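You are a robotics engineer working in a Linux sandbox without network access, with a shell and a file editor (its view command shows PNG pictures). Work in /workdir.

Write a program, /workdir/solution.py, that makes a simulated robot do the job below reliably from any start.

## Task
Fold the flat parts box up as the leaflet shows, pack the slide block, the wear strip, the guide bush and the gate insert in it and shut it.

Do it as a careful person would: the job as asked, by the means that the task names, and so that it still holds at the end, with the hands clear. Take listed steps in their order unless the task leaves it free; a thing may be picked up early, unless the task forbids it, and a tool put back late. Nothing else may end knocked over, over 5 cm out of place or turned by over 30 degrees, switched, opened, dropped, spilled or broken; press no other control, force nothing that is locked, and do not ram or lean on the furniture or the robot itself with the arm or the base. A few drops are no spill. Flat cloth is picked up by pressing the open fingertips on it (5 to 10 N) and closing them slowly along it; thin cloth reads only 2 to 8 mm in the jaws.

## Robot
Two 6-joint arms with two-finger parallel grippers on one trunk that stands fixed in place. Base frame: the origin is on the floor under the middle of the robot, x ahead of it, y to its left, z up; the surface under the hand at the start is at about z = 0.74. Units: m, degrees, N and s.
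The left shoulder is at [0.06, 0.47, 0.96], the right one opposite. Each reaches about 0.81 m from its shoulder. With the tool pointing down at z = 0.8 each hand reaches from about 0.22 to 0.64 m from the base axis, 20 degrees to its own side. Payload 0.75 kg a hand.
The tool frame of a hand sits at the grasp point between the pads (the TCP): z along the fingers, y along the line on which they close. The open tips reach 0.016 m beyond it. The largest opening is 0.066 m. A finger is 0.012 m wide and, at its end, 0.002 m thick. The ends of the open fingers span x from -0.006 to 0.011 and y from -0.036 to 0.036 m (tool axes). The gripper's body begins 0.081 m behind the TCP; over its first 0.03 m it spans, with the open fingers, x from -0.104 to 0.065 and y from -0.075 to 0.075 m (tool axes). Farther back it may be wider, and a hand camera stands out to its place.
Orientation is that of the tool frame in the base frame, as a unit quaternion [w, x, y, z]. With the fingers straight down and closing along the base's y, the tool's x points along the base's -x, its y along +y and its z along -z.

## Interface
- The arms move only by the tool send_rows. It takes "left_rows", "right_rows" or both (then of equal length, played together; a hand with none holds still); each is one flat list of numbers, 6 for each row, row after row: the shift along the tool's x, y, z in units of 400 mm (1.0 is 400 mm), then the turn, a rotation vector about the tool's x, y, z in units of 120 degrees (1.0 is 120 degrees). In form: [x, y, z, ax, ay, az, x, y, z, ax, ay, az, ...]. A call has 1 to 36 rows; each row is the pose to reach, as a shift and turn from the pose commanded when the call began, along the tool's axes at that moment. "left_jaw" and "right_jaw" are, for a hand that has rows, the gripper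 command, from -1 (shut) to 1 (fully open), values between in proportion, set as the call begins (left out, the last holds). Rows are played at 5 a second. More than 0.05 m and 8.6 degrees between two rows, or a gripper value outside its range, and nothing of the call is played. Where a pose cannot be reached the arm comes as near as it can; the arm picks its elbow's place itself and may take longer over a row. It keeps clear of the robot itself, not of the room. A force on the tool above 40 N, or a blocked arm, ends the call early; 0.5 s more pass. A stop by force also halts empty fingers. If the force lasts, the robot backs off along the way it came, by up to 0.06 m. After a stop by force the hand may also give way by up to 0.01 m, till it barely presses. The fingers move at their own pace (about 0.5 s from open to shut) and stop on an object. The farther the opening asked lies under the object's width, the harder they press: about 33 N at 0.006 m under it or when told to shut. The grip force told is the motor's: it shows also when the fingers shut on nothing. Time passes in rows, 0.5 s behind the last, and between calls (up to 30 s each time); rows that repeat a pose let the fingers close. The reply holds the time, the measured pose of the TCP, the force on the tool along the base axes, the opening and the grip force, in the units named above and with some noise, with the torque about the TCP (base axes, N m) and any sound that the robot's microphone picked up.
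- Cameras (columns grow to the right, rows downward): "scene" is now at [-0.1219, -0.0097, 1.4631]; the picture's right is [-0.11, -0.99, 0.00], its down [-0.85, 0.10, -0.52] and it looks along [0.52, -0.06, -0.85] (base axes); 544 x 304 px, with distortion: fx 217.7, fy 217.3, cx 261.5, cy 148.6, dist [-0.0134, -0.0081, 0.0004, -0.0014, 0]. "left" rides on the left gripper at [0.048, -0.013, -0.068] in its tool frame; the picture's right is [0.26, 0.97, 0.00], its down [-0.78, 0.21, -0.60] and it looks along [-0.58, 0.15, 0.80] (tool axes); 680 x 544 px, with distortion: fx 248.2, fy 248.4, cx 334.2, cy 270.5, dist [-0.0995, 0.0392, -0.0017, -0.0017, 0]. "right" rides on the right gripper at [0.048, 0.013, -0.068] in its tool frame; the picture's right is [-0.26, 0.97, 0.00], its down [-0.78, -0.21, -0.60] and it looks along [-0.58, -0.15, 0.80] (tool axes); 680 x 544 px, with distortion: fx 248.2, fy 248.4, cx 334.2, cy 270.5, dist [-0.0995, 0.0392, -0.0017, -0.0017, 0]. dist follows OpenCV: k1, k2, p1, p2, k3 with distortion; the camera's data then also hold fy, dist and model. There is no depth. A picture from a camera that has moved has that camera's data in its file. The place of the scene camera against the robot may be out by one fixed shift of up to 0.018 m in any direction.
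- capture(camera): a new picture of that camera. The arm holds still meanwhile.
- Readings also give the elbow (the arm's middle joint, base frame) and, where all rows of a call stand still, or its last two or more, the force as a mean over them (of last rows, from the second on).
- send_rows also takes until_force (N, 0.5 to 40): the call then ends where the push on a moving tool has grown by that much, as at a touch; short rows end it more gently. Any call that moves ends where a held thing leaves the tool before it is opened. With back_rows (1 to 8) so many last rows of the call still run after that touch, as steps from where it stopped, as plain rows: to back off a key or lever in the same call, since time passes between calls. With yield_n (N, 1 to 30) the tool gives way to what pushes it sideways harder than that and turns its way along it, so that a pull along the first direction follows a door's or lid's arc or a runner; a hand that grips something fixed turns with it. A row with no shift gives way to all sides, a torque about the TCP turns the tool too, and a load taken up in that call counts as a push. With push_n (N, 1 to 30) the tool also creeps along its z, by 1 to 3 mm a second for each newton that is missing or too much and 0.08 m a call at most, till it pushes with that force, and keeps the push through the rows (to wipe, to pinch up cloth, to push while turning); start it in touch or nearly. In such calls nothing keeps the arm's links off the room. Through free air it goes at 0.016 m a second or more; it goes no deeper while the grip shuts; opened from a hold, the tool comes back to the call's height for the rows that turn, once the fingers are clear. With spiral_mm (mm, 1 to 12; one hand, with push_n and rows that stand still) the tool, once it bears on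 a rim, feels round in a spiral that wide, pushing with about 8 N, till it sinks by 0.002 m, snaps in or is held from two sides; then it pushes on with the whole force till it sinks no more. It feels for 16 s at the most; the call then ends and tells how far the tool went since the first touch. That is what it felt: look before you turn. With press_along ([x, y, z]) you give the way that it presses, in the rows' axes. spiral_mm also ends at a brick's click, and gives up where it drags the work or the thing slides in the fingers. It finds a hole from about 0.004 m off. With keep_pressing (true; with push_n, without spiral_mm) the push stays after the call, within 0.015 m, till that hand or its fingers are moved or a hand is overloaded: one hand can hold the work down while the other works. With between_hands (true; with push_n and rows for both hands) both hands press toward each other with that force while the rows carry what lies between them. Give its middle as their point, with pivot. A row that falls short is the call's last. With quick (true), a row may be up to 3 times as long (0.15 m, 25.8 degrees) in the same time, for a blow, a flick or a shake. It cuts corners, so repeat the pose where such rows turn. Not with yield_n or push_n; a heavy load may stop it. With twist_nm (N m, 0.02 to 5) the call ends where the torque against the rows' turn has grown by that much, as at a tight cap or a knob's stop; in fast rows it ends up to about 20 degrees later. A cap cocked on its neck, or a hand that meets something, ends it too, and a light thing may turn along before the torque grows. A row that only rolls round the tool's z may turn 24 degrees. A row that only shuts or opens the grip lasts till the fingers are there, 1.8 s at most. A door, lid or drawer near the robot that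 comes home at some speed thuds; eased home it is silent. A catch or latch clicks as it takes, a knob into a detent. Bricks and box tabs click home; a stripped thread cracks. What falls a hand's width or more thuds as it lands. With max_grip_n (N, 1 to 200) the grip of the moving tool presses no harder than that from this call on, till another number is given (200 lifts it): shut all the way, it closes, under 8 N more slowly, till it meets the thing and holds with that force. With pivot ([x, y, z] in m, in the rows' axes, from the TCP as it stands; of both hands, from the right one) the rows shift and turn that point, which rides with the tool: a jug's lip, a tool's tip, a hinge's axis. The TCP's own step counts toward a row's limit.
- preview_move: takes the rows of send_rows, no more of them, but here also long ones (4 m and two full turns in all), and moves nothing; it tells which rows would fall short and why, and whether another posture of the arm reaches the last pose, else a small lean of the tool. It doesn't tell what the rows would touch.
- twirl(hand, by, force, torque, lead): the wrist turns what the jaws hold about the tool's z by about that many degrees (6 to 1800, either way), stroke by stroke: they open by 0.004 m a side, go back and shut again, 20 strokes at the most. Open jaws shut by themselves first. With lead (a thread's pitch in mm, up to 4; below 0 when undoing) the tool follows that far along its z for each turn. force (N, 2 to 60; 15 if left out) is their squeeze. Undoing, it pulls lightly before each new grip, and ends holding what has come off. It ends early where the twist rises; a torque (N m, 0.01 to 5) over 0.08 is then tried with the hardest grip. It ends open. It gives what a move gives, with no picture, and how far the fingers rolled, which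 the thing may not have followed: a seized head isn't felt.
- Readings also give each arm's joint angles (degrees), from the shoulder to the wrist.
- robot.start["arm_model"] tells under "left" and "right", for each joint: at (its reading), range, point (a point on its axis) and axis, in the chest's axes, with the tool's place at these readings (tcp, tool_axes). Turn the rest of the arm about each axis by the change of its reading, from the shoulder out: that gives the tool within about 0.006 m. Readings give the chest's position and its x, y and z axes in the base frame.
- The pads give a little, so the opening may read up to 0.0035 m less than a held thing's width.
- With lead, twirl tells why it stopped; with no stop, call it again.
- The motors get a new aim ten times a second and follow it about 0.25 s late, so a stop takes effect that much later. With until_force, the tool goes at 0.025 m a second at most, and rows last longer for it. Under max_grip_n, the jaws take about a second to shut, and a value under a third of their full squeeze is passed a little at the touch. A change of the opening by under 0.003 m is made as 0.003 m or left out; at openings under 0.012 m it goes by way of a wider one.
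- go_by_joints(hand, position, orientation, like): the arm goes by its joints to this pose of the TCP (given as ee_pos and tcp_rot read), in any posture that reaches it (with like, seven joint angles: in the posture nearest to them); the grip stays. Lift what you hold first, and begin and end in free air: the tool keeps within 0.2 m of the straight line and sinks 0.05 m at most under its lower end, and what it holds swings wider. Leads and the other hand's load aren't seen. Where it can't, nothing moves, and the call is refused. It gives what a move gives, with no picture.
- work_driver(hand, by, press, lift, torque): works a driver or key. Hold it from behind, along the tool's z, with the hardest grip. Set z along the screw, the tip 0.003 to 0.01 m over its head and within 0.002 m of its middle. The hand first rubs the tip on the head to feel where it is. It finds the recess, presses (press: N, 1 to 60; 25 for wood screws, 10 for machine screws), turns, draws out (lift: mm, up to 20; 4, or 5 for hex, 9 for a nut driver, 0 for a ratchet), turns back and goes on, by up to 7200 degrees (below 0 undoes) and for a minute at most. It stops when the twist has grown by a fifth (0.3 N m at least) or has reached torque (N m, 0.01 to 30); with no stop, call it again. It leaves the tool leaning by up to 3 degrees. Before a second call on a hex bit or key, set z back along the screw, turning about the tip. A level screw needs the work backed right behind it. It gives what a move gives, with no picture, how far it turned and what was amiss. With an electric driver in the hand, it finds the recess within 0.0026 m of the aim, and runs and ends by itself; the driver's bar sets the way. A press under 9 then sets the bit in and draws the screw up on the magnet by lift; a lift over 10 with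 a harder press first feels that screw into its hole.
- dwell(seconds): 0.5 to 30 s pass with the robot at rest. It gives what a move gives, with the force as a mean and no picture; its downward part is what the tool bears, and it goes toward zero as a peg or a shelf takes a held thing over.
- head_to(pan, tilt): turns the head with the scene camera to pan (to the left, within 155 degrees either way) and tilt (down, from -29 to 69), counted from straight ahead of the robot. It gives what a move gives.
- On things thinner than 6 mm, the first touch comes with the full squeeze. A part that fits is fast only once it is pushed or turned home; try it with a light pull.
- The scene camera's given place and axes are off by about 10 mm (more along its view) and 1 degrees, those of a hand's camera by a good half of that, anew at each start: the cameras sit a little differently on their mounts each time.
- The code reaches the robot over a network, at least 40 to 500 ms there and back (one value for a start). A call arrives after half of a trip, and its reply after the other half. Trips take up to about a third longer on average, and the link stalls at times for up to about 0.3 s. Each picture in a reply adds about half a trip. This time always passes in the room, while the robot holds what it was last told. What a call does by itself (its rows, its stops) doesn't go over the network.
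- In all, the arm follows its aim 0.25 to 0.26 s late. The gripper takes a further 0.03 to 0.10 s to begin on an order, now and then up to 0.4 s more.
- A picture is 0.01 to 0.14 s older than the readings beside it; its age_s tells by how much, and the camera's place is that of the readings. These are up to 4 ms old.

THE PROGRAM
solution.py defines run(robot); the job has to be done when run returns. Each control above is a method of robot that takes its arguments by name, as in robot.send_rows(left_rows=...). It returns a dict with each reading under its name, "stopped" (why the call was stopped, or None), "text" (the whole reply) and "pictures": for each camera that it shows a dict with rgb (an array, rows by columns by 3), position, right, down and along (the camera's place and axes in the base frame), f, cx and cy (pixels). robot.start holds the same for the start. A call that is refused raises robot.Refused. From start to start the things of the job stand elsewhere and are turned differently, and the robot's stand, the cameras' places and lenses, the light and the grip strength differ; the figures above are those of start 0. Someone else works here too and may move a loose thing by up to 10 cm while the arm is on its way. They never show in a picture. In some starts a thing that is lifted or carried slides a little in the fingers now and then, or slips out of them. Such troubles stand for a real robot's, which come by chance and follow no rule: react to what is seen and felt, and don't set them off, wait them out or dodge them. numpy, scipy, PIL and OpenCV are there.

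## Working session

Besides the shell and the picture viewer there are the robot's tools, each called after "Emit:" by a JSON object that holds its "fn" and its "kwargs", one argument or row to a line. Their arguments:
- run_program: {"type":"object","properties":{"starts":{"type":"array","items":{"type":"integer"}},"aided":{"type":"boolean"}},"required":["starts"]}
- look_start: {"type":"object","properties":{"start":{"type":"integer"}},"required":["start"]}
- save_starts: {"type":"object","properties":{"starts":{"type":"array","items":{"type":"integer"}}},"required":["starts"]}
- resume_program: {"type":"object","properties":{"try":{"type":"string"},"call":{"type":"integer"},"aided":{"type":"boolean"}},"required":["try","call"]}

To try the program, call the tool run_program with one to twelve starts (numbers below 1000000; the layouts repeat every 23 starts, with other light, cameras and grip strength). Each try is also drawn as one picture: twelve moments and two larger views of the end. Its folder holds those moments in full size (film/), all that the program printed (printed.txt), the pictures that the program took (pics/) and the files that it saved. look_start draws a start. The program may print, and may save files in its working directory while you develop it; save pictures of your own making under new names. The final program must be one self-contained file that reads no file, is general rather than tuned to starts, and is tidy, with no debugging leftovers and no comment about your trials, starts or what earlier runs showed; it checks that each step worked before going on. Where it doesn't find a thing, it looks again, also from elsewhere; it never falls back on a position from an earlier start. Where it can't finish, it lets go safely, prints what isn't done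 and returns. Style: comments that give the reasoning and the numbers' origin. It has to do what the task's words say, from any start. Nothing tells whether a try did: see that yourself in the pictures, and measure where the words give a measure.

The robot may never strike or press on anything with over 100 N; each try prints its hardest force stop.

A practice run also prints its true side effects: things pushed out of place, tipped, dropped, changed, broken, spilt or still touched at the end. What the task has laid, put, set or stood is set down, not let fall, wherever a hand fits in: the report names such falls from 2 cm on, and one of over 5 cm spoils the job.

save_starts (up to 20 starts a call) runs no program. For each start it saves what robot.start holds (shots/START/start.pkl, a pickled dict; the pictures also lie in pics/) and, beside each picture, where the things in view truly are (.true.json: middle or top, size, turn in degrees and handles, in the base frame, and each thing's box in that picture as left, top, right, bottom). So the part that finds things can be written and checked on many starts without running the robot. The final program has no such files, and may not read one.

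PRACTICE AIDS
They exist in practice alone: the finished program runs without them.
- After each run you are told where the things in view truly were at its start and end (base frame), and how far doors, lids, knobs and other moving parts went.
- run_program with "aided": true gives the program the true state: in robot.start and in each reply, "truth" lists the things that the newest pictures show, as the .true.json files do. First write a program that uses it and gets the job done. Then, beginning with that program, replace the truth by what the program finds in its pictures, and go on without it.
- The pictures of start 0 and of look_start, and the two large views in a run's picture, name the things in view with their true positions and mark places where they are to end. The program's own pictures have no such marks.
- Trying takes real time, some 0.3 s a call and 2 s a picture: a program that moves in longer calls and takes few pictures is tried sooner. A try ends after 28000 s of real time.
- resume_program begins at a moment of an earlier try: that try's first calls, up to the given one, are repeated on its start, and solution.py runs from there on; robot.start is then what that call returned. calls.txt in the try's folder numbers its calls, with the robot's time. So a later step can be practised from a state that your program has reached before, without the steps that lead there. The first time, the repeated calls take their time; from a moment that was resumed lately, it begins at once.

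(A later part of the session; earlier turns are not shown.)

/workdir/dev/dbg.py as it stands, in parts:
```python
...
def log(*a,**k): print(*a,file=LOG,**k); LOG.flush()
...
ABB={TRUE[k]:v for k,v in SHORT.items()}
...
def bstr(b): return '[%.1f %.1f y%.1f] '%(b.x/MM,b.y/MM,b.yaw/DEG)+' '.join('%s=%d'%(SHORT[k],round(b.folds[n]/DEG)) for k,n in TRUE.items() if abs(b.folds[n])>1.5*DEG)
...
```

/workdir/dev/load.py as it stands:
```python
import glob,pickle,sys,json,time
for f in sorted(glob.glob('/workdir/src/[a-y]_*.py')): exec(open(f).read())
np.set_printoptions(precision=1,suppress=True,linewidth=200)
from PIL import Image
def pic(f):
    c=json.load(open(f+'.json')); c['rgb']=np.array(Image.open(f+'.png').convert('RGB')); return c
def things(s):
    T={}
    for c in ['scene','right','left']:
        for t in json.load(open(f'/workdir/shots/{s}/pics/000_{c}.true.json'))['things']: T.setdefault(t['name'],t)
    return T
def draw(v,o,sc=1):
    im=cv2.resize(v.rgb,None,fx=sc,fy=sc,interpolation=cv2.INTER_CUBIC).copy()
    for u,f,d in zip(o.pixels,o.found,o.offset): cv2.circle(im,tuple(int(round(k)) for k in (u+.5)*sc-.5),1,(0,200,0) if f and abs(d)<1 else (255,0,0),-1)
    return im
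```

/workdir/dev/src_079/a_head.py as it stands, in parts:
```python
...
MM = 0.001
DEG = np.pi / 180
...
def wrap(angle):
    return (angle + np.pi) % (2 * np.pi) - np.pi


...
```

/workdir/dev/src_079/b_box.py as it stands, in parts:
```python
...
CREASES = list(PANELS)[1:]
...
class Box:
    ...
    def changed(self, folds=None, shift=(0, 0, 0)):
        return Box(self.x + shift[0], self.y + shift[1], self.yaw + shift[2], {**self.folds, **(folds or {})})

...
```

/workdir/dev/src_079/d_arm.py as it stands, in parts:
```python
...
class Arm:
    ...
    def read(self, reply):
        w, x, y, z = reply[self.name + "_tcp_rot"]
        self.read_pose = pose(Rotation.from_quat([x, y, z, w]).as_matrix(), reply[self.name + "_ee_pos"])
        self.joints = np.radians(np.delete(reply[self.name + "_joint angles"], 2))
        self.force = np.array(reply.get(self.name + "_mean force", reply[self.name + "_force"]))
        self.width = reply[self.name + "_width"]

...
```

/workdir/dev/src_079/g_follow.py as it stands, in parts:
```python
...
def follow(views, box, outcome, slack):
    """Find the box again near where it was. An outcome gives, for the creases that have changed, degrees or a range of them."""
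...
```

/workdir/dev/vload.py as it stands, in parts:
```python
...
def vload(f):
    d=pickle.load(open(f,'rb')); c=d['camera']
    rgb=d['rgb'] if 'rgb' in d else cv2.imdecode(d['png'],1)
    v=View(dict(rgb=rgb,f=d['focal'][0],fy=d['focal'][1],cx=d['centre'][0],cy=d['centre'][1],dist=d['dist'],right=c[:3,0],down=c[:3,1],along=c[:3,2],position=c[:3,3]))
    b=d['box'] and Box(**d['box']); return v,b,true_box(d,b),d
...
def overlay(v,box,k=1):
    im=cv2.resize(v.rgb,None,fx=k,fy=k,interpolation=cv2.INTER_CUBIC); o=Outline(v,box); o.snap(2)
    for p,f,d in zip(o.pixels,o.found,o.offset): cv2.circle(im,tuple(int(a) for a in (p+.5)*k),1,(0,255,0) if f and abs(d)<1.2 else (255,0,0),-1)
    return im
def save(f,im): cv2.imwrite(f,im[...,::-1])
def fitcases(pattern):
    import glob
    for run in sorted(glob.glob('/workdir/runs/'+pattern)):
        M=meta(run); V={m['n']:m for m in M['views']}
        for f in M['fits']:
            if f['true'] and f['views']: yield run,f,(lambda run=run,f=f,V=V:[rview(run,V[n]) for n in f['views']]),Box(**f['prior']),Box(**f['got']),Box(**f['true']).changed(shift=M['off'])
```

```bash
cd /workdir && cat > /tmp/ev2.py <<'EOF'
exec(open('/workdir/dev/vload.py').read())
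import sys
from multiprocessing import Pool
def errs(b,t): return np.array([(b.x-t.x)/MM,(b.y-t.y)/MM,wrap(b.yaw-t.yaw)/DEG]),{n:(b.folds[n]-t.folds[n])/DEG for n in CREASES}
def err(b,t):
    e,de=errs(b,t); return '%.0f %.0f %.0f '%tuple(e)+' '.join('%s%+d'%(ABB[n],d) for n,d in de.items() if abs(d)>4.5)
C=[c for c in fitcases('079*') if c[1]['unsure'].get('front') in ((24,60),(74,92))]
def one(i):
    run,f,vs,prior,got,true=C[i]; vs=vs(); u=f['unsure']; out='%s %s %s prior[%s] old %.2f [%s]'%(run[-2:],f['views'],u['front'][0],err(prior,true),f['fit'],err(got,true))
    for slack in (20,):
        b=follow(vs,prior,u,slack*MM); out+=' | s%d %.2f d%.1f [%s]'%(slack,b.fit,b.doubt/DEG,err(b,true))
    return out
for r in Pool(2).map(one,range(len(C)),1): print(r)
EOF
time python3 /tmp/ev2.py
```

```text
47 [527] 24 prior[-8 -3 -3 LBE-5] old 0.96 [-0 -1 -1 LBE-5] | s20 0.93 d0.6 [-0 -1 -1 LBE-5]
47 [538] 74 prior[-3 0 -2 LBE-7] old 0.79 [-4 -1 0 LBE-5] | s20 0.79 d1.6 [-4 -1 0 LBE-5]
47 [617] 74 prior[-3 -1 -1 ] old 0.83 [-2 -1 -0 ] | s20 0.80 d2.3 [-2 -1 -0 ]
47 [677] 74 prior[-4 -0 -1 ] old 0.85 [-3 -0 -0 ] | s20 0.84 d1.9 [-3 -0 -0 ]
50 [477] 24 prior[-8 -1 -2 FW+5 WT-5 LBE-5] old 0.96 [-1 -1 0 WT-5 LBE-5] | s20 0.95 d0.6 [-1 -1 0 WT-5 LBE-5]
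50 [491] 74 prior[-3 0 -1 WT-5 LBE-5] old 0.83 [-3 -0 0 WT-5] | s20 0.81 d1.3 [-3 -0 0 WT-5 LBE-4]
51 [399] 24 prior[-6 -2 -2 LFE-4 LBE-4] old 0.94 [0 -1 0 LBE-4] | s20 0.95 d0.6 [0 -1 0 LBE-4]
51 [409] 74 prior[-3 -1 -2 LBE-6] old 0.86 [-4 -1 0 LBE-5] | s20 0.84 d1.4 [-4 -1 0 LBE-5]
53 [429] 24 prior[-5 -2 -2 FW+5 LFE-6] old 0.95 [-0 -1 0 LFE-6] | s20 0.92 d0.6 [-0 -1 0 LFE-6]
53 [439] 74 prior[-2 -1 0 LBE-5] old 0.87 [-3 -0 1 ] | s20 0.85 d1.5 [-3 -0 1 ]
53 [514] 74 prior[-4 -2 -1 ] old 0.88 [-2 -0 1 ] | s20 0.88 d2.1 [-2 -0 1 ]
53 [561] 74 prior[-1 -3 -1 RFE-6] old 0.83 [-1 -0 0 RFE-6] | s20 0.85 d8.0 [-1 -0 0 FW+7 RFE-6]
53 [622] 74 prior[-4 -1 -1 RFE-9] old 0.88 [-2 -0 0 RFE-9] | s20 0.88 d2.0 [-2 -0 0 RFE-9]
54 [436] 24 prior[-9 -3 -4 FW+7 LFE-6 LBE-5] old 0.92 [0 -2 -1 LFE-6 LBE-5] | s20 0.87 d0.6 [0 -2 -1 LFE-6 LBE-5]
54 [449] 74 prior[-3 -1 -3 LBE-7] old 0.76 [-3 -1 -1 LBE-6] | s20 0.76 d1.4 [-3 -1 -0 LBE-6]
54 [512] 74 prior[2 -3 -0 ] old 0.77 [-1 -0 -1 ] | s20 0.77 d8.0 [-0 -0 -1 ]
54 [693] 74 prior[-3 -4 -3 IW+8] old 0.77 [-2 -0 -1 IW+8] | s20 0.76 d1.1 [-3 -1 -1 FW+10 IW+8 LBE-4]
55 [426] 24 prior[-6 -0 -3 WT-4 LFE-4 LBE-5] old 0.93 [0 -2 -0 WT-4 LBE-5] | s20 0.92 d0.6 [0 -2 -0 WT-4 LBE-5]
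55 [436] 74 prior[0 -1 -0 FW-5 WT-4 LBE-6] old 0.85 [-1 -0 -0 WT-4] | s20 0.86 d1.4 [-1 -0 -0 WT-4]
55 [510] 74 prior[-2 -1 -1 ] old 0.94 [-1 -1 -0 ] | s20 0.93 d2.1 [-1 -1 -0 ]
55 [575] 74 prior[-1 -2 -2 FW-4] old 0.93 [-1 -1 -1 ] | s20 0.91 d1.8 [-1 -1 -1 FW-5]
55 [638] 74 prior[-2 -2 -2 ] old 0.93 [-1 -1 -1 ] | s20 0.94 d2.1 [-1 -1 -1 ]
56 [491] 24 prior[-9 -2 -3 FW+6 LFE-4 LBE-5] old 0.92 [-0 -1 -0 LBE-5] | s20 0.92 d0.6 [-0 -1 -0 LBE-5]
56 [503] 74 prior[-2 0 -0 LBE-6] old 0.87 [-1 1 0 LBE-5] | s20 0.81 d1.5 [-2 0 1 LBE-5]
56 [566] 74 prior[-2 -1 -1 FW-5] old 0.88 [-1 -0 0 ] | s20 0.87 d2.1 [-1 -0 0 ]
56 [629] 74 prior[-3 0 -1 ] old 0.86 [-0 0 1 ] | s20 0.83 d2.0 [-0 0 1 ]
57 [450] 24 prior[-8 1 -3 FW+6 LFE-4] old 0.64 [-6 -2 0 FW+6 LFE-4] | s20 0.60 d1.4 [-7 -3 0 FW-8 LFE-5]
57 [460] 74 prior[-9 2 -3 FW+5] old 0.87 [-1 0 0 ] | s20 0.85 d0.9 [-1 0 0 ]
57 [522] 74 prior[-3 -1 -2 WT+9 IW-8] old 0.81 [-1 -0 -0 WT+9 IW-8] | s20 0.80 d1.7 [-1 -0 -0 WT+9 IW-8]
59 [431] 24 prior[-9 -3 -2 FW+6 LFE-5 LBE-4] old 0.92 [-0 -1 1 LFE-4 LBE-4] | s20 0.95 d0.7 [-1 -1 1 LFE-4 LBE-4]
59 [441] 74 prior[-2 -0 -1 LBE-5] old 0.85 [-2 -1 -0 ] | s20 0.77 d1.5 [-2 -1 -0 ]
61 [496] 24 prior[-11 -3 -4 FW+7 LFE-6 LBE-6] old 0.53 [-12 -7 0 FW+22 LFE-6 LBE-6] | s20 0.93 d0.7 [1 -3 0 LFE-5 LBE-6]
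61 [509] 74 prior[-12 -2 -4 FW+8 LBE-7] old 0.70 [-1 1 0 LBE-4] | s20 0.82 d1.5 [-3 -2 1 FW+6 LBE-5]
61 [572] 74 prior[-2 -4 -2 ] old 0.84 [-1 -2 -0 ] | s20 0.82 d1.4 [-1 -2 0 ]
62 [427] 24 prior[-0 -2 0 WT-6] old 0.97 [-1 -1 0 WT-6 IW+4] | s20 0.97 d0.5 [-1 -1 0 WT-6]
62 [437] 74 prior[-1 -1 0 FW-7 WT-6 IW+4] old 0.83 [-1 -0 0 WT-6] | s20 0.82 d1.4 [-1 -0 0 WT-6]
66 [537] 24 prior[-8 -3 -4 FW+6 WT-5 LFE-5 LBE-4] old 0.96 [-0 -2 -1 WT-5 LFE-5 LBE-4] | s20 0.94 d0.6 [-0 -2 -1 WT-5 LFE-5 LBE-4]
66 [547] 74 prior[-2 -1 -1 WT-5 LBE-5] old 0.77 [-2 -1 0 WT-5 LBE-4] | s20 0.74 d1.7 [-2 -1 0 WT-5 LBE-4]
real	0m19.632s
user	0m36.387s
sys	0m0.408s
```

```bash
cd /workdir && cat > /tmp/v1.py <<'EOF'
exec(open('/workdir/dev/vload.py').read())
C=[c for c in fitcases('079_start57') if c[1]['views']==[450]]
run,f,vs,prior,got,true=C[0]; vs=vs()
print(bstr(prior)); print(bstr(true)); print(bstr(got))
for p in (true,true.changed({'front':44*DEG}), prior.changed(shift=(4*MM,0,1.5*DEG))):
    b=follow(vs,p,f['unsure'],12*MM); print(b.fit,bstr(b))
save('/tmp/a.png',np.hstack([overlay(vs[0],true),overlay(vs[0],got)]))
EOF
python3 /tmp/v1.py
```

```text
[362.5 -172.0 y-83.4] RS=83 LS=92 FW=44 IW=73 RBE=83 LBE=85 RFE=83 LFE=84
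[371.0 -173.2 y-80.0] RS=81 LS=92 FW=38 WT=3 IW=73 RBE=83 LBE=90 RFE=84 LFE=89
[364.5 -174.9 y-79.8] RS=83 LS=93 FW=44 IW=74 RBE=83 LBE=85 RFE=83 LFE=84
0.8607594936708861 [370.8 -173.3 y-79.8] RS=82 LS=93 FW=39 WT=3 IW=73 RBE=82 LBE=89 RFE=85 LFE=89
0.8607594936708861 [370.8 -173.3 y-79.8] RS=82 LS=93 FW=39 WT=3 IW=73 RBE=82 LBE=89 RFE=85 LFE=89
0.6012658227848101 [364.3 -176.5 y-79.7] RS=84 LS=92 FW=29 IW=73 RBE=83 LBE=85 RFE=83 LFE=84
```

View /tmp/a.png

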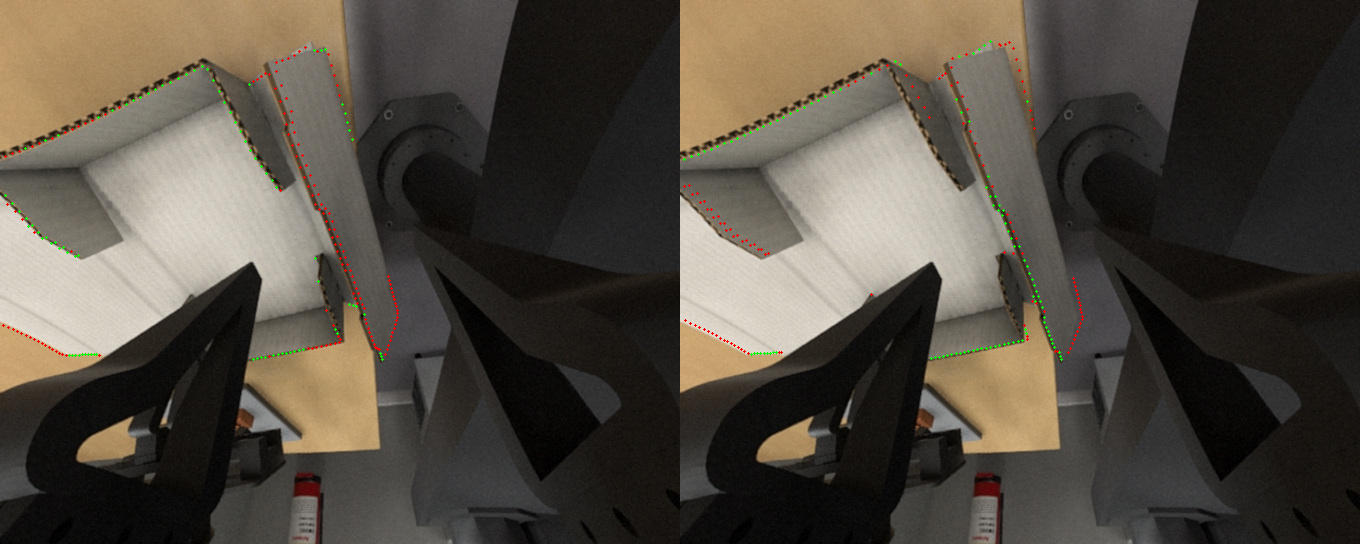

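```bash
cd /workdir && python3 dev/show.py 79:47,53,55 8 8 | awk '/==/{print; f=0} /SABOTAGE/{f=1} f' | grep -v -E "slide to|route room|tight|^ grip|^ roll|seen .* \| \[[0-9 y-]*\]$" | sed -E 's/\[[0-9]+ -?[0-9]+ 74[0-9] y-[0-9]+ t[0-9]\]//' | cut -c1-130
```

```text
== 079_start47
 SABOTAGE  RS=88 LS=88 WT=64 IW=108 LBE=87
 seen 576 fit 0.90 doubt 0 err 1 -0 -0 | [346 -180 y-79] RS=84 LS=85 FW=52 WT=33 IW=79 RFE=86 LFE=86
  LS=83 LBE=90 B[-101. 34] A[-35 45] w66 [2 -1 0]
  LS=92 FW=86 IW=76 RFE=89 LFE=90 B[-72 48. ] A[-16 82] w66 [1 -4 0]
  FW=83 LBE=92 B[-72 48] A[-26 78] w55 [2. -4 0]
  FW=86 B[-69 50. ] A[-33 73] w43 [2. -4 0]
  B[-70. 50] A[-42 68] w32 [2. -4 0]
  FW=90 RFE=92 B[-65 52] A[-30 53] w35 [1 -5. 0]
 STOP 3, the hardest at 44 N / stopped in row 3 (right hand): the force on the tool passed its limit at 44 N ; 
 MISHAP stopped in row 3 (right hand): the force on the tool passed its limit at 44 N ; 
 seen 639 fit 0.92 doubt 0 err 0 -0 0 | [378 -167 y-79] LS=84 FW=52 LBE=86 RFE=85 LFE=86
  LBE=90 B[-100 35] A[-35 46] w66 [1. -0 -0]
  LS=92 FW=87 RFE=89 LFE=90 B[-71 47] A[-15 82] w66 [0 -3 -0]
  B[-72 47] A[-25 77] w55 [0 -4 -0]
  FW=84 B[-73 48] A[-36 72. ] w44 [0 -4 -0]
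  B[-73 46] A[-45. 64] w33 [0 -4 -0]
  RS=87 WT=38 IW=90 B[-74 42] A[-40 43. ] w33 [0 -4 -0]
 STOP 3, the hardest at 44 N / stopped in row 4 (right hand): the held thing left the tool; 
  FW=89 WT=46 IW=112 B[-68 31] A[-50 31] w18 [0 -4 -0]
 STOP 3, the hardest at 44 N / stopped in row 4 (right hand): the held thing left the tool; 
  WT=52 IW=121 B[-68 22] A[-55 22] w12 [0 -4 -0]
  FW=91 WT=58 B[-67 21] A[-59 21] w8 [0 -4 -0]
 pressed  WT=60 IW=119 LBE=87 8 [3 -9 23. ] [1 -3 -1]
 eased  WT=64 IW=116 8 [3 -9 22] [1 -3 -1]
 slid  WT=70 IW=110 B[-68 15] A[-59. 15] w9 [3 -10 22. ] [-2 2. 9]
 opened  IW=108 B[-64 31] A[-52 31] w12 [2 -8 22]
 eased  9 [2 -6 24] [0 -4 -0]
 slid  B[-64 17. ] A[-54 17] w9 [2 -6 24] [-3 0 13]
 opened  B[-64 30] A[-52 30] w12 [2 -6. 24]
 pressed  LS=88 WT=64 IW=116 8 [0 -2 24] [3 -3. -0]
 eased  WT=66 IW=114 8 [1 -4 23] [3 -3 -0]
 SOUND 731 heard: click, click
 slid  RS=89 WT=80 IW=100 RBE=84 B[-65 15] A[-55 15] w9 [2 -5 23] [1. 2. 7]
 opened  B[-64 32] A[-52 33] w12 [2 -5 23]
== 079_start53
 SABOTAGE  LS=88 WT=61 IW=111 LBE=85
 seen 475 fit 0.91 doubt 0 err -1 0 0 WT+4 RFE+6 LFE+4 | [338 -180 y-78] RS=82 LS=83 FW=52 WT=32 IW=76 RFE=82 LFE=83
  LS=80 LBE=87 B[-101 34] A[-36 45] w65 [2 0 -1. ]
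  LS=92 FW=84 IW=71 RFE=88 LFE=90 B[-72 47] A[-16 82] w65 [3 -2 -0]
  FW=87 LBE=89 B[-70 50] A[-24 80] w54 [3 -2 -0]
  B[-70 50] A[-33 74] w43 [3 -3. -0]
  B[-69 50] A[-41 68] w33 [3 -3. -0]
  FW=90 RFE=93 B[-67. 52.] A[-32 53] w34 [3 -3 -0]
 STOP 1, the hardest at 56 N / stopped in row 4 (right hand): the force on the tool passed its limit at 56 N ; 
 MISHAP stopped in row 4 (right hand): the force on the tool passed its limit at 56 N ; 
 seen 536 fit 0.87 doubt 0 err -1 0 0 RFE+6 | [359 -168 y-75] LS=83 FW=52 IW=74 LBE=85 RFE=82 LFE=83
  LS=79 LBE=87 B[-101. 34] A[-36. 45] w65 [3 1 0]
  LS=92 FW=84 IW=71 RFE=95 LFE=90 B[-74 47] A[-18 82. ] w65 [4. -2 1]
  FW=87 RFE=89 B[-73 49] A[-27 79] w55 [4 -2 1]
  FW=89 RFE=91 B[-71 50] A[-34 74] w43 [4 -2 1]
  B[-69 50] A[-41 69] w33 [4 -3. 1]
  RFE=94 B[-69 52] A[-34 52] w34 [4 -3 1]
 STOP 2, the hardest at 56 N / stopped in row 4 (right hand): the force on the tool passed its limit at 51 N ; 
 MISHAP stopped in row 4 (right hand): the force on the tool passed its limit at 51 N ; 
 seen 583 fit 0.87 doubt 0 err 0 0 1 RFE+6 LFE+4 | [360 -178 y-71] LS=83 FW=52 IW=73 LBE=85 RFE=82 LFE=83
  LS=81 LBE=87 B[-101 35] A[-36 46] w65 [3. -0 2. ]
  LS=92 FW=84 IW=70 RFE=98 LFE=90 B[-73 47] A[-17 82. ] w65 [2 -3 2]
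  WT=30 RFE=89 B[-74 47] A[-28. 77] w55 [3. -3 2]
  LBE=89 B[-74 47] A[-37. 70] w44 [3 -3 2]
  B[-74 46] A[-45 64] w34 [3 -3 2]
  RS=85 WT=37 IW=89 B[-73 42] A[-39 42] w34 [3 -4. 2]
  FW=89 WT=42 IW=107 B[-70. 33] A[-47 34] w22 [3 -4 2]
  RS=88 WT=54 IW=121 B[-69 22] A[-55. 23] w14 [3 -4 2]
  FW=91 WT=58 B[-69. 18] A[-60 18] w8 [3 -4 2]
 pressed  WT=60 IW=119 LBE=85 8 [3 -12 19] [1. -3 0]
 eased  8 [3 -12 20] [1. -3 0]
 slid  WT=62 B[-69 17] A[-61. 17] w8 [4 -12 19] [-6 -2 29. ]
 opened  LS=88 WT=70 IW=106 B[-70 21] A[-59 21] w11 [1 -1 30]
 eased  11 [1 -1 30] [1 -7 0]
 slid  B[-71 12] A[-60 12] w11 [3 -7 22] [-2 0 11]
 opened  B[-72 20] A[-60 20] w11 [0 1 30]
 pressed [357 -169 750 y-76 t5] WT=61 IW=118 8 [0 -1 23] [1 -4. -1]
 eased [357 -169 750 y-76 t5] 8 [0 -0 23] [2. -4 -1]
 SOUND 672 heard: click, click
 slid  WT=81 IW=100 B[-70 10] A[-60 10] w9 [1 -2 19] [-1 2. 6]
 opened  B[-68 27] A[-56. 27] w12 [1 -3 21]
== 079_start55
 SABOTAGE  LS=89 WT=63 IW=108 LBE=86
 seen 473 fit 0.94 doubt 0 err 2 0 -0 | [352 -162 y-86] RS=83 LS=84 FW=52 WT=32 IW=76 RFE=84 LFE=86
  LS=82 LBE=88 B[-101 36. ] A[-36 46] w65 [1 -1 0. ]
  LS=92 FW=88 RFE=89 LFE=90 B[-72. 47] A[-16 82] w65 [0 -4 0]
  RFE=91 B[-71 50] A[-25 79] w55 [0 -4 0]
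  RFE=89 B[-72 50. ] A[-35 73] w43 [0 -4 0]
  RFE=91 B[-71. 50] A[-43 68] w32 [0 -4 0]
  FW=90 RFE=93 B[-68 51] A[-34 52] w34 [0 -4 0]
 STOP 2, the hardest at 47 N / stopped in row 3 (right hand): the force on the tool passed its limit at 47 N ; 
 MISHAP stopped in row 3 (right hand): the force on the tool passed its limit at 47 N ; 
 seen 532 fit 0.91 doubt 0 err 1 -0 -0 | [375 -166 y-81] LS=84 FW=52 WT=34 LBE=86 RFE=84 LFE=86
  LS=82 LBE=89 B[-101. 35] A[-35 45] w65 [0 -1 0]
  LS=92 FW=88 IW=74 RFE=89 LFE=90 B[-72 47] A[-17. 82] w65 [0 -5 1. ]
  B[-70 50] A[-24 79] w54 [0 -6. 1. ]
  B[-72 49] A[-35 73] w43 [0 -6. 1. ]
  FW=86 B[-72 49] A[-44. 68] w33 [0 -6 1]
  FW=90 RFE=93 B[-67 52. ] A[-32 52] w35 [0 -6 1]
 STOP 3, the hardest at 55 N / stopped in row 3 (right hand): the force on the tool passed its limit at 55 N ; 
 MISHAP stopped in row 3 (right hand): the force on the tool passed its limit at 55 N ; 
 seen 597 fit 0.91 doubt 0 err 1 -0 -0 | [378 -165 y-81] LS=84 FW=52 LBE=86 RFE=84 LFE=86
  LS=81 LBE=89 B[-100 34] A[-35 44] w65 [-0 -1 -3]
  LS=92 FW=86 RFE=89 LFE=90 B[-72 46] A[-16 81] w65 [-0 -5. -2]
  FW=88 B[-71 49] A[-25 79] w55 [-0 -5 -2]
  FW=86 B[-73 50. ] A[-36 73] w43 [-0 -5 -2]
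  FW=89 RFE=91 B[-70 50] A[-42 68] w33 [-0 -5 -2]
  RFE=93 B[-68 51] A[-34. 52] w34 [-0 -5 -2]
 STOP 4, the hardest at 61 N / stopped in row 4 (right hand): the force on the tool passed its limit at 61 N ; 
 MISHAP stopped in row 4 (right hand): the force on the tool passed its limit at 61 N ; 
 seen 660 fit 0.91 doubt 0 err 1 0 -0 | [379 -165 y-81] LS=84 FW=52 LBE=86 RFE=84 LFE=86
GAVE UP roll the front wall and lock its tabs the front wall's tabs are not in their slots
END FAILED t=977 real 1765  RS=83 FW=52 WT=34 IW=75 RBE=83 RFE=84 LFE=86
```

```bash
cd /workdir && cat > /tmp/lk.py <<'EOF'
import glob,re
for d in sorted(glob.glob('runs/07[6-9]_*')):
    L=open(d+'/log.txt').read().split('\n'); out=''; step=0
    for l in L:
        m=re.match(r'STEP (\d+)',l)
        if m: step=int(m[1])
        if step!=8: continue
        wt=re.search(r'WT=(\d+)',l); wt=wt and wt[1]
        z=re.search(r'B\[\s*(-?[\d.]+)\s+(-?[\d.]+)\s*\].*w([\d.]+)',l)
        if l.startswith(' roll'): out+='\n   R'
        elif 'pressed' in l: out+=' | P%s'%wt
        elif 'eased' in l: out+=' e%s'%wt
        elif 'slid ' in l and 'slide' not in l: 
            f=re.findall(r'\[([^\]]*)\]',l)[-1].split()[-1]; out+=' s%s(z%.0f w%.1f f%.0f)'%(wt,float(z[2]),float(z[3]),float(f))
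        elif 'opened' in l: out+=' o%s'%wt
        elif 'SOUND' in l and 'click' in l: out+=' CLICK'
        elif 'STOP' in l and 'force' in l: out+=' STOP'
        elif z and 'w' in l and float(z[3])<10.5: out+=' q%s(z%.0f w%.1f)'%(wt,float(z[2]),float(z[3]))
    print(d[5:],'\n'.join(x[:230] for x in out.split('\n') if ' P' in x))
EOF
python3 /tmp/lk.py
```

```text
076_start23    R q55(z20 w8.8) | P60 e68 s78(z6 w9.5 f6) CLICK o81
076_start25    R | P61 e61 s70(z8 w9.5 f8) o70 e70 s70(z9 w10.6 f12) o70 | P62 e63 CLICK s83(z7 w9.6 f9) o83
076_start26    R | P60 e64 s70(z7 w9.4 f8) o70 e70 s70(z11 w10.4 f11) o70 | P64 e64 CLICK s84(z7 w9.6 f8) o84
076_start31    R q56(z21 w8.6) | P60 e60 s67(z19 w8.3 f36) o69 e70 s70(z7 w13.5 f10) o69 | P65 e72 CLICK s80(z11 w9.9 f10) o81
076_start33    R q54(z20 w9.1) | P60 e61 s70(z8 w9.5 f8) o70 e70 s70(z10 w10.3 f13) o70 | P65 e69 CLICK s83(z8 w9.5 f9) o83
076_start34    R | P60 e60 STOP | P64 e64 s64(z16 w9.7 f5) o69 e70 s70(z19 w10.5 f14) o70 | P61 e61 STOP | P63 e60 s61(z14 w9.2 f10) o58 e59 s60(z13 w8.4 f11) o58 | P60 e60 s60(z15 w8.2 f11) o59 e60 s60(z14 w8.8 f8) o57 | P60 e60 s61(z14 w9.0
076_start35    R q56(z19 w8.3) | P60 e60 s66(z17 w8.3 f30) o70 e70 s70(z10 w10.7 f10) o70 | P64 e64 CLICK s85(z7 w9.6 f6) o85
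076_start36    R q52(z19 w9.8) | P60 e60 s69(z6 w9.6 f7) o70 e70 s70(z9 w10.1 f14) o72 | P67 e68 CLICK s84(z8 w9.4 f8) o84
076_start37    R q56(z19 w8.6) | P60 e60 s69(z7 w9.5 f6) o71 e72 CLICK s84(z16 w9.0 f25) o85
076_start39 
076_start41    R | P60 e60 CLICK s80(z8 w9.6 f9) o81
076_start44    R q55(z19 w9.1) | P60 e60 s70(z8 w9.1 f7) o70 e70 s70(z8 w10.5 f11) o70 | P64 e69 CLICK s82(z7 w9.8 f7) o82
077_start0 
078_start0 
079_start47    R q58(z21 w8.4) | P60 e64 s70(z15 w9.1 f9) o70 e70 s70(z17 w9.9 f13) o70 | P64 e66 CLICK s80(z15 w9.5 f7) o80
079_start50    R q50(z22 w10.1) | P60 e60 s62(z21 w8.2 f30) o70 e70 s70(z12 w10.4 f11) o70 | P63 e63 CLICK s81(z9 w9.7 f6) o81
079_start51    R | P61 e61 CLICK s80(z11 w9.2 f8) o81
079_start53    R q58(z18 w8.3) | P60 e61 s62(z17 w8.3 f29) o70 e70 s70(z12 w11.5 f12) o70 | P61 e61 CLICK s81(z11 w9.6 f7) o81
079_start54    R q58(z19 w8.0) | P60 e60 s61(z18 w8.4 f20) o69 e69 s70(z14 w11.2 f11) o69 | P62 e62 s61(z14 w9.5 f8) o56 e58 s61(z17 w8.8 f18) o53 | P60 e60 STOP | P61 e60 s61(z15 w10.1 f8) o59 e60 s61(z12 w9.8 f8) o58 | P60 e60 s60(z15 w8.0 
   R q58(z18 w8.0) | P61 e61 s64(z18 w8.0 f26) o70 e70 s70(z12 w10.5 f10) o70 | P65 e65 CLICK STOP
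079_start55 
079_start56    R q58(z20 w8.3) | P60 e60 CLICK s80(z13 w9.5 f5) o81
079_start57    R q50(z21 w10.4) | P60 e60 s65(z19 w8.2 f30) o70 e70 s70(z11 w10.6 f11) o70 | P63 e63 CLICK s84(z10 w9.4 f6) o84
079_start59    R | P59 e68 s70(z11 w9.1 f8) o70 e70 s70(z12 w10.1 f9) o70 | P64 e64 CLICK s84(z12 w9.5 f9) o84
079_start61    R q50(z23 w10.1) | P60 e68 s70(z10 w9.4 f7) o70 e70 s70(z13 w11.3 f11) o70 | P64 e64 CLICK s80(z9 w9.7 f6) o81
079_start62    R | P60 e60 s64(z22 w8.3 f24) o70 e70 s70(z14 w10.9 f10) o70 | P63 e71 CLICK s81(z10 w9.6 f8) o82
079_start66    R | P59 e68 s70(z10 w9.3 f8) o72 e72 CLICK s83(z17 w8.7 f22) o84
```

```bash
cd /workdir && cat src/m_shut.py; python3 dev/show.py 79:47,51 13 17 | cut -c1-170
```

```text
# ---------------------------------------------------------------- shutting the lid
class Lid:
    """One finger pushes the lid over from behind while the other tucks the flap in ahead of it.

    A state is the back wall's angle, the lid's, and how far the hand's lean lags behind the lid (degrees)."""
    PUSH = [(75, 12, 30), (89, 28, 50), (90, 55, 93)]
    DOWN = [(89, 78, 44), (89, 80, 70), (89, 84, 95), (89, 93, 92)]

    def __init__(self, hands, arm, box):
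        self.hands, self.arm, self.box = hands, arm, box
        back, lid = box.folds["back"] / DEG, box.folds["lid"] / DEG
        self.tucked = back + lid > 162   # the flap's tip passes the wall's top at 161 degrees
        self.start = (back, lid, 85 if self.tucked else 15)
        self.ease, self.side = max((self.ease_with(side), side) for side in (1, -1))
        self.approach = self.behind(*self.start, 0, gap=14).T
        self.hover = raised(backed(self.approach, 55 * MM), 0.05 if self.tucked else 0.12)

    def ease_with(self, side):
        self.side = side
        return self.arm.path_ease([self.behind(*state, 0).T for state in [self.start] + self.PUSH + self.DOWN])

    def behind(self, back, lid, lag, opening, gap=0, press=0):
        """The pushing fingertip on the lid's outer face, 32 mm from the flap."""
        panel = self.box.bent(back=back, lid=lid).panel_poses()["lid"]
        R = self.box.frame[:3, :3] @ turn(X * (back + lid - 90 - lag) * DEG) @ axes(-Z, self.side * Y)
        at = finger(self.side, opening)
        return Push(placed(carry(panel, crease_line("flap")[0] * Y - np.array([0, 32, gap]) * MM), R, at), panel[:3, 2] * press, at)

    def through(self, states, opening, **more):
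        path = []
        for a, b in zip(np.array(states), np.array(states[1:])):
            n = int(abs(b[0] + b[1] - a[0] - a[1]) / 3.5 + abs(b[2] - a[2]) / 8) + 1
            path += [self.behind(*(a + (b - a) * (k + 1) / n), opening, **more) for k in range(n)]
        self.hands.slide(self.arm, path)
        log('    ', peek(self.hands, self.arm), self.arm.lag() / MM)  #DBG

    def pinch(self, back, lid, flap):
        """One tip behind the lid and one outside the flap, and the opening that this takes."""
        poses = self.box.bent(back=back, lid=lid, flap=flap).panel_poses()
        crease = crease_line("flap")[0] * Y
        on_lid, on_flap = carry(poses["lid"], crease - Y * 32 * MM), carry(poses["flap"], crease + Y * 26 * MM)
        across = on_lid - on_flap
        opening, R = np.linalg.norm(across), axes(np.cross(across, self.box.frame[:3, 0]), self.side * across)
        return placed(on_lid, R, finger(self.side, opening)), opening

    def push_over(self):
        hands, arm = self.hands, self.arm
        self.through([self.start] + self.PUSH, 0, gap=2)
        for opening in np.array([15, 30, 45, 58]) * MM:
            hands.play(arm, [self.behind(*self.PUSH[-1], opening)], opening)
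        hands.play(arm, [self.behind(90, 55, lag, opening) for lag in (87, 80, 73, 68)])
        hands.settle(arm, finger(self.side, opening))

    def tuck(self):
        """The flap rests wide open, so that its spring holds the shut lid; it is pinched in only to pass the wall.

        Up to a right angle the corner slips ahead of the fingers, so the flap stays some 20 degrees short of its aim."""
        hands, arm = self.hands, self.arm
        for lid, flap in ((57, 72), (59, 85), (61, 98), (62, 110)):
            goal, opening = self.pinch(89, lid, flap)
            hands.slide(arm, [goal] * 2, jaw=opening)
            log('     pinch', peek(hands, arm), arm.lag() / MM, '%.1f' % (arm.width / MM))  #DBG
        for flap in (122, 132, 142):
            goal, opening = self.pinch(89, 63, flap)
            hands.slide(arm, line(arm.aim, goal, 5 * MM) + [goal], jaw=opening)
            log('     pinch', peek(hands, arm), arm.lag() / MM, '%.1f' % (arm.width / MM))  #DBG
            for lids in ((65, 67, 69), (71, 73, 75), (76, 77, 78)):
                hands.slide(arm, [self.pinch(89, lid, flap)[0] for lid in lids])
                log('    ', peek(hands, arm), arm.lag() / MM, arm.force)  #DBG
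                if arm.lag()[2] < -6 * MM:
                    break
            else:
                return
        raise Mishap("the lid has come down on a wall")

    def close(self):
        hands, arm = self.hands, self.arm
        hands.move(arm, backed(self.approach, 55 * MM), step=20 * MM, jaw=0, max_grip_n=FULL_GRIP)
        hands.settle(arm)
        hands.move(arm, self.approach)
        if self.tucked:
            self.through([self.start, self.DOWN[-1]], 0, press=1)
        else:
            self.push_over()
            self.tuck()
            self.through(self.DOWN, arm.width, press=1)
        hands.slide(arm, [self.behind(*self.DOWN[-1], arm.width, press=force) for force in (4, 6, 6)])
        hands.move(arm, raised(arm.aim, 30 * MM), step=4 * MM)
        hands.move(arm, raised(arm.aim, 70 * MM), step=20 * MM)
== 079_start47
STEP 13 pack the slide block call 951 t=1632 real 2772
 parts 955 insert 0.77 [-113 -364 10] e3 z-10 | block 0.75 [-176 -301 21] e2 z0 | bush 0.72 [-113 -235 21] e3 z0
 parts 958 insert 0.80 [-114 -362 20] e3 z0 | block 0.76 [-176 -301 21] e2 z0 | bush 0.76 [-114 -235 21] e3 z0
 parts 961 block 0.86 [-176 -302 21] e2 z0 | bush 0.79 [-113 -235 21] e3 z0
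 left ease 1 room 2 w 32 lean 34
 width 31 [-0 0 -0. ]
 carried 31 [-0. 0 -0]
 down 31 [-1 0 -2] [-8 14 3]
 parts 978 block 0.76 [-37 24 12] e1 z-0
STEP 14 pack the wear strip call 985 t=1696 real 2871
 parts 989 insert 0.77 [-113 -360 20] e3 z0 | bush 0.72 [-112 -234 21] e2 z0
 parts 992 strip 0.85 [-50 -294 20] e2 z0 | insert 0.75 [-112 -360 20] e2 z0 | bush 0.73 [-118 -230 10] e8 z-11
 parts 995 strip 0.84 [-49 -295 20] e1 z0 | insert 0.77 [-112 -360 20] e2 z0 | bush 0.74 [-113 -234 21] e3 z0
 parts 999 strip 0.88 [-48 -294 20] e1 z0 | insert 0.85 [-111 -361 20] e1 z0 | bush 0.84 [-112 -235 21] e1 z0
 right ease 7 room 9 w 28 lean 22
 width 27 [-0 -1 -1]
 carried 27 [0 -0 0]
 down 27 [0 -0 -3] [-5 -6 10]
 parts 1023 strip 0.86 [35 20 11] e1 z-0 | block 0.70 [-36 25 12] e1 z-0
STEP 15 pack the guide bush call 1029 t=1773 real 2976
 parts 1033 insert 0.73 [-116 -365 10] e6 z-10 | bush 0.73 [-113 -235 21] e2 z0
 parts 1036 insert 0.76 [-114 -360 20] e3 z0 | bush 0.76 [-114 -234 21] e3 z0
 parts 1040 bush 0.78 [-113 -235 21] e2 z0
 right ease 9 room 6 w 36 lean 24
 width 35 [-0 -1 -1. ]
 carried 35 [0 0 0]
 down 35 [0 0 -3] [-7. -9 10]
 parts 1064 strip 0.82 [33 19 11] e1 z-0 | bush 0.76 [-35 -27 12] e1 z-0 | block 0.69 [-37 24 12] e1 z-0
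STEP 16 pack the gate insert call 1070 t=1847 real 3085
 parts 1074 insert 0.77 [-114 -360 20] e3 z0
 parts 1077 insert 0.78 [-114 -359 20] e3 z0
 parts 1080 insert 0.84 [-114 -360 20] e3 z0
 left ease 10 room 6 w 34 lean 24
 width 33 [-1 0 -0]
 carried 33 [1 -0 3]
 down 33 [-0 4 -10] [-1 4 12. ]
 parts 1102 strip 0.81 [35 21 11] e2 z-0 | bush 0.79 [-34 -27 12] e1 z-0 | insert 0.75 [36 -22 11] e1 z-8
STEP 17 shut the lid call 1109 t=1915 real 3186
 shut
 [334 -144 741 y-162 t0] BW=90 LBE=90 LID=52 [-3 2 -0]
 pinch [334 -144 741 y-162 t0] LID=57 FLAP=67 [1. -2 -0] 49.0
 pinch [334 -144 741 y-162 t0] LID=62 FLAP=72 [1 -3 -0] 45.2
 pinch [334 -144 741 y-162 t0] LID=69 FLAP=78 [1 -3 -0. ] 40.3
 pinch [334 -144 741 y-162 t0] FLAP=91 [2 -4 -0] 34.6
 pinch [334 -146 741 y-161 t0] FLAP=97 [4. -4 0] 29.6
 [334 -147 741 y-161 t0] WT=78 LID=75 [4 -4 -0] [-5 -8 3]
 [334 -148 741 y-161 t0] LID=80 [4 -4. -0] [-6. -9 2]
 [334 -148 741 y-161 t0] LID=83 FLAP=95 [5 -4 0] [-6 -9 2]
 [334 -149 741 y-161 t0] LID=93 FLAP=87 [0 -2. -4]
 seen 1155 fit 0.84 doubt 0 err 3 0 -0 LID-6 RBE-3 | [336 -151 y-161] BW=88 RBE=90
 shut
 seen 1158 fit 0.90 err 3 -0 -0 LID-5 RBE-3 LS-3 | [336 -151 y-161]
 [334 -148 741 y-161 t0] LS=90 [-1 0 -0]
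 seen 1180 fit 0.89 doubt 0 err 1 -0 -0 RBE-4 LS-5 | [336 -151 y-161] LID=95 FLAP=84
END DONE t=2053 real 3432 [334 -148 741 y-161 t0] RS=90 BW=88 WT=78 RBE=90 LBE=90 LID=95 RW=96 LW=96
== 079_start51
STEP 13 pack the slide block call 648 t=1069 real 1812
 parts 652 strip 0.84 [-179 -195 20] e1 z0 | block 0.80 [-54 -174 10] e6 z-11 | insert 0.79 [-121 -125 20] e2 z0 | bush 0.72 [-114 -250 21] e3 z0
 parts 655 block 0.83 [-55 -180 21] e2 z0 | strip 0.82 [-179 -195 20] e1 z0 | insert 0.75 [-121 -124 20] e2 z0 | bush 0.73 [-114 -250 21] e3 z0
 parts 659 bush 0.85 [-112 -252 21] e1 z0 | block 0.77 [-53 -181 21] e1 z0 | insert 0.76 [-119 -125 20] e1 z0
 right ease 21 room 9 w 32 lean 16
 width 31 [0 2 1]
 carried 31 [-1 -0 -1]
 down 31 [0 0 -0] [-1 -0 4]
 parts 680 block 0.70 [-33 25 12] e0 z-0
STEP 14 pack the wear strip call 686 t=1134 real 1911
 parts 690 strip 0.84 [-178 -193 20] e2 z0 | insert 0.81 [-120 -123 20] e2 z0 | bush 0.72 [-113 -248 21] e3 z0
 parts 693 strip 0.84 [-178 -193 20] e2 z0 | insert 0.80 [-120 -123 20] e2 z0 | bush 0.75 [-113 -248 21] e3 z0
 parts 697 strip 0.87 [-178 -195 20] e1 z0 | bush 0.73 [-112 -252 21] e2 z0
 right ease 2 room 1 w 28 lean 28
 width 27 [-0. -0 -0]
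 carried 27 [-0 0 -1. ]
 down 27 [-0 -1 -2] [-3 -5 5]
 parts 715 strip 0.85 [33 20 11] e0 z-0
STEP 15 pack the guide bush call 721 t=1195 real 2010
 parts 725 insert 0.71 [-123 -118 10] e8 z-10 | bush 0.71 [-112 -250 21] e2 z0
 parts 728 bush 0.75 [-112 -250 21] e2 z0
 parts 731 bush 0.79 [-112 -249 21] e3 z0
 left ease 9 room 4 w 36 lean 24
 width 35 [-0 -0 -0]
 carried 35 [0. 0 -0]
 down 35 [-0 1 -3] [-7 14. 4]
 parts 748 strip 0.83 [31 20 11] e2 z-0 | bush 0.72 [-34 -23 12] e2 z-0 | block 0.72 [-34 25 12] e1 z-0
STEP 16 pack the gate insert call 755 t=1258 real 2116
 parts 759 insert 0.75 [-120 -122 20] e3 z0 | bush 0.72 [-35 -21 10] e4 z-2 | block 0.71 [-34 28 10] e3 z-2 | strip 0.71 [31 21 9] e2 z-2
 parts 762 insert 0.77 [-120 -122 20] e3 z0 | strip 0.75 [31 21 9] e2 z-2 | bush 0.71 [-35 -23 10] e3 z-2 | block 0.70 [-33 28 10] e3 z-2
 parts 766 insert 0.82 [-119 -125 20] e1 z0
 right ease 14 room 9 w 34 lean 12
 width 0 [0 1. 2]
 MISHAP the gate insert is not in the jaws
 parts 782 strip 0.81 [30 22 9] e3 z-2 | insert 0.75 [-35 -27 20] e211 z0 | block 0.70 [-34 28 10] e3 z-2
 parts 785 strip 0.83 [32 21 9] e1 z-2 | bush 0.70 [-35 -22 10] e3 z-2
 parts 788 insert 0.80 [-143 -208 20] e2 z0
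 parts 791 insert 0.77 [-143 -208 20] e2 z0
 parts 794 insert 0.83 [-142 -208 20] e2 z0
 left ease 11 room 6 w 34 lean 24
 width 33 [0 0 1]
 carried 33 [-0 0 -0]
 down 33 [-1 2 -3] [-0 2 2. ]
 parts 814 strip 0.85 [34 20 11] e0 z-0 | insert 0.81 [34 -24 11] e1 z0 | bush 0.75 [-34 -23 12] e2 z-0
STEP 17 shut the lid call 821 t=1374 real 2307
 shut
 [334 -144 741 y-161 t0] BW=90 LBE=90 LID=52 [-4 1. -1]
 pinch [334 -144 741 y-161 t0] LID=58 FLAP=63 [2 -2 -0] 48.8
 pinch [334 -144 741 y-161 t0] LID=62 FLAP=70 [2 -3 -1] 45.1
 pinch [334 -144 741 y-161 t0] LID=69 FLAP=74 [2 -4 -1] 40.3
 pinch [334 -144 741 y-161 t0] FLAP=86 [3 -5 -1. ] 34.3
 pinch [334 -144 741 y-161 t0] LID=71 FLAP=92 [4 -7. -1] 31.7
 [334 -147 741 y-160 t0] LID=76 FLAP=89 LW=89 [5 -5 -0] [-5. -10 3]
 [334 -147 741 y-160 t0] [5 -6 -7] [-7 -7 11]
 STOP stopped in row 3 (right hand): the held thing left the tool; 
 pinch [334 -148 741 y-160 t0] LID=69 FLAP=80 [4. -8 -9] 27.3
 [335 -148 741 y-160 t0] LID=73 FLAP=85 RW=89 [3 -7 -10] [-6 -8 2]
 pinch [335 -150 741 y-160 t0] LID=68 [3 -8 -9] 22.9
 [335 -150 741 y-160 t0] LID=72 FLAP=88 [3 -8 -10] [-6 -8 2]
 MISHAP the lid has come down on a wall
 seen 875 fit 0.86 doubt 0 err 0 -0 -0 LW+3 | [338 -148 y-160] BW=48 LBE=86 LID=43 FLAP=58
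 shut
 seen 878 fit 0.83 err 0 -0 -0 LW+3 | [338 -148 y-160]
 [336 -149 741 y-160 t0] LS=92 BW=82 LBE=99 LID=62 RW=93 LW=93 [-1 -1 -4]
 pinch [336 -149 741 y-160 t0] LID=64 FLAP=60 RW=91 LW=90 [0 -0 -1] 48.4
 pinch [336 -149 741 y-160 t0] LID=66 FLAP=69 [0 -2. -1. ] 44.7
 pinch [336 -149 741 y-160 t0] LID=68 FLAP=80 [1. -3 -1] 38.5
 pinch [336 -149 741 y-160 t0] FLAP=91 [1 -3 -1] 36.1
 pinch [336 -151 741 y-160 t0] LID=70 FLAP=98 [2 -5 -2] 29.7
 [336 -153 741 y-159 t0] LID=75 FLAP=96 [3 -4 -1] [-4 -8 1]
 [336 -153 741 y-159 t0] LID=80 [4. -4 -1] [-5 -10 1]
 [336 -154 741 y-159 t0] LID=82 [4 -4 -1] [-6 -10 4]
 [336 -154 741 y-159 t0] LID=93 FLAP=86 [-1 -0. -3]
 seen 921 fit 0.92 doubt 0 err 0 -0 -0 LBE-3 | [339 -152 y-159] RS=92 BW=87 RBE=90 LBE=90
END DONE t=1534 real 2647 [336 -154 741 y-159 t0] RS=92 BW=87 WT=79 RBE=90 LBE=90 RFE=90 LID=93 RW=90 LW=90
```

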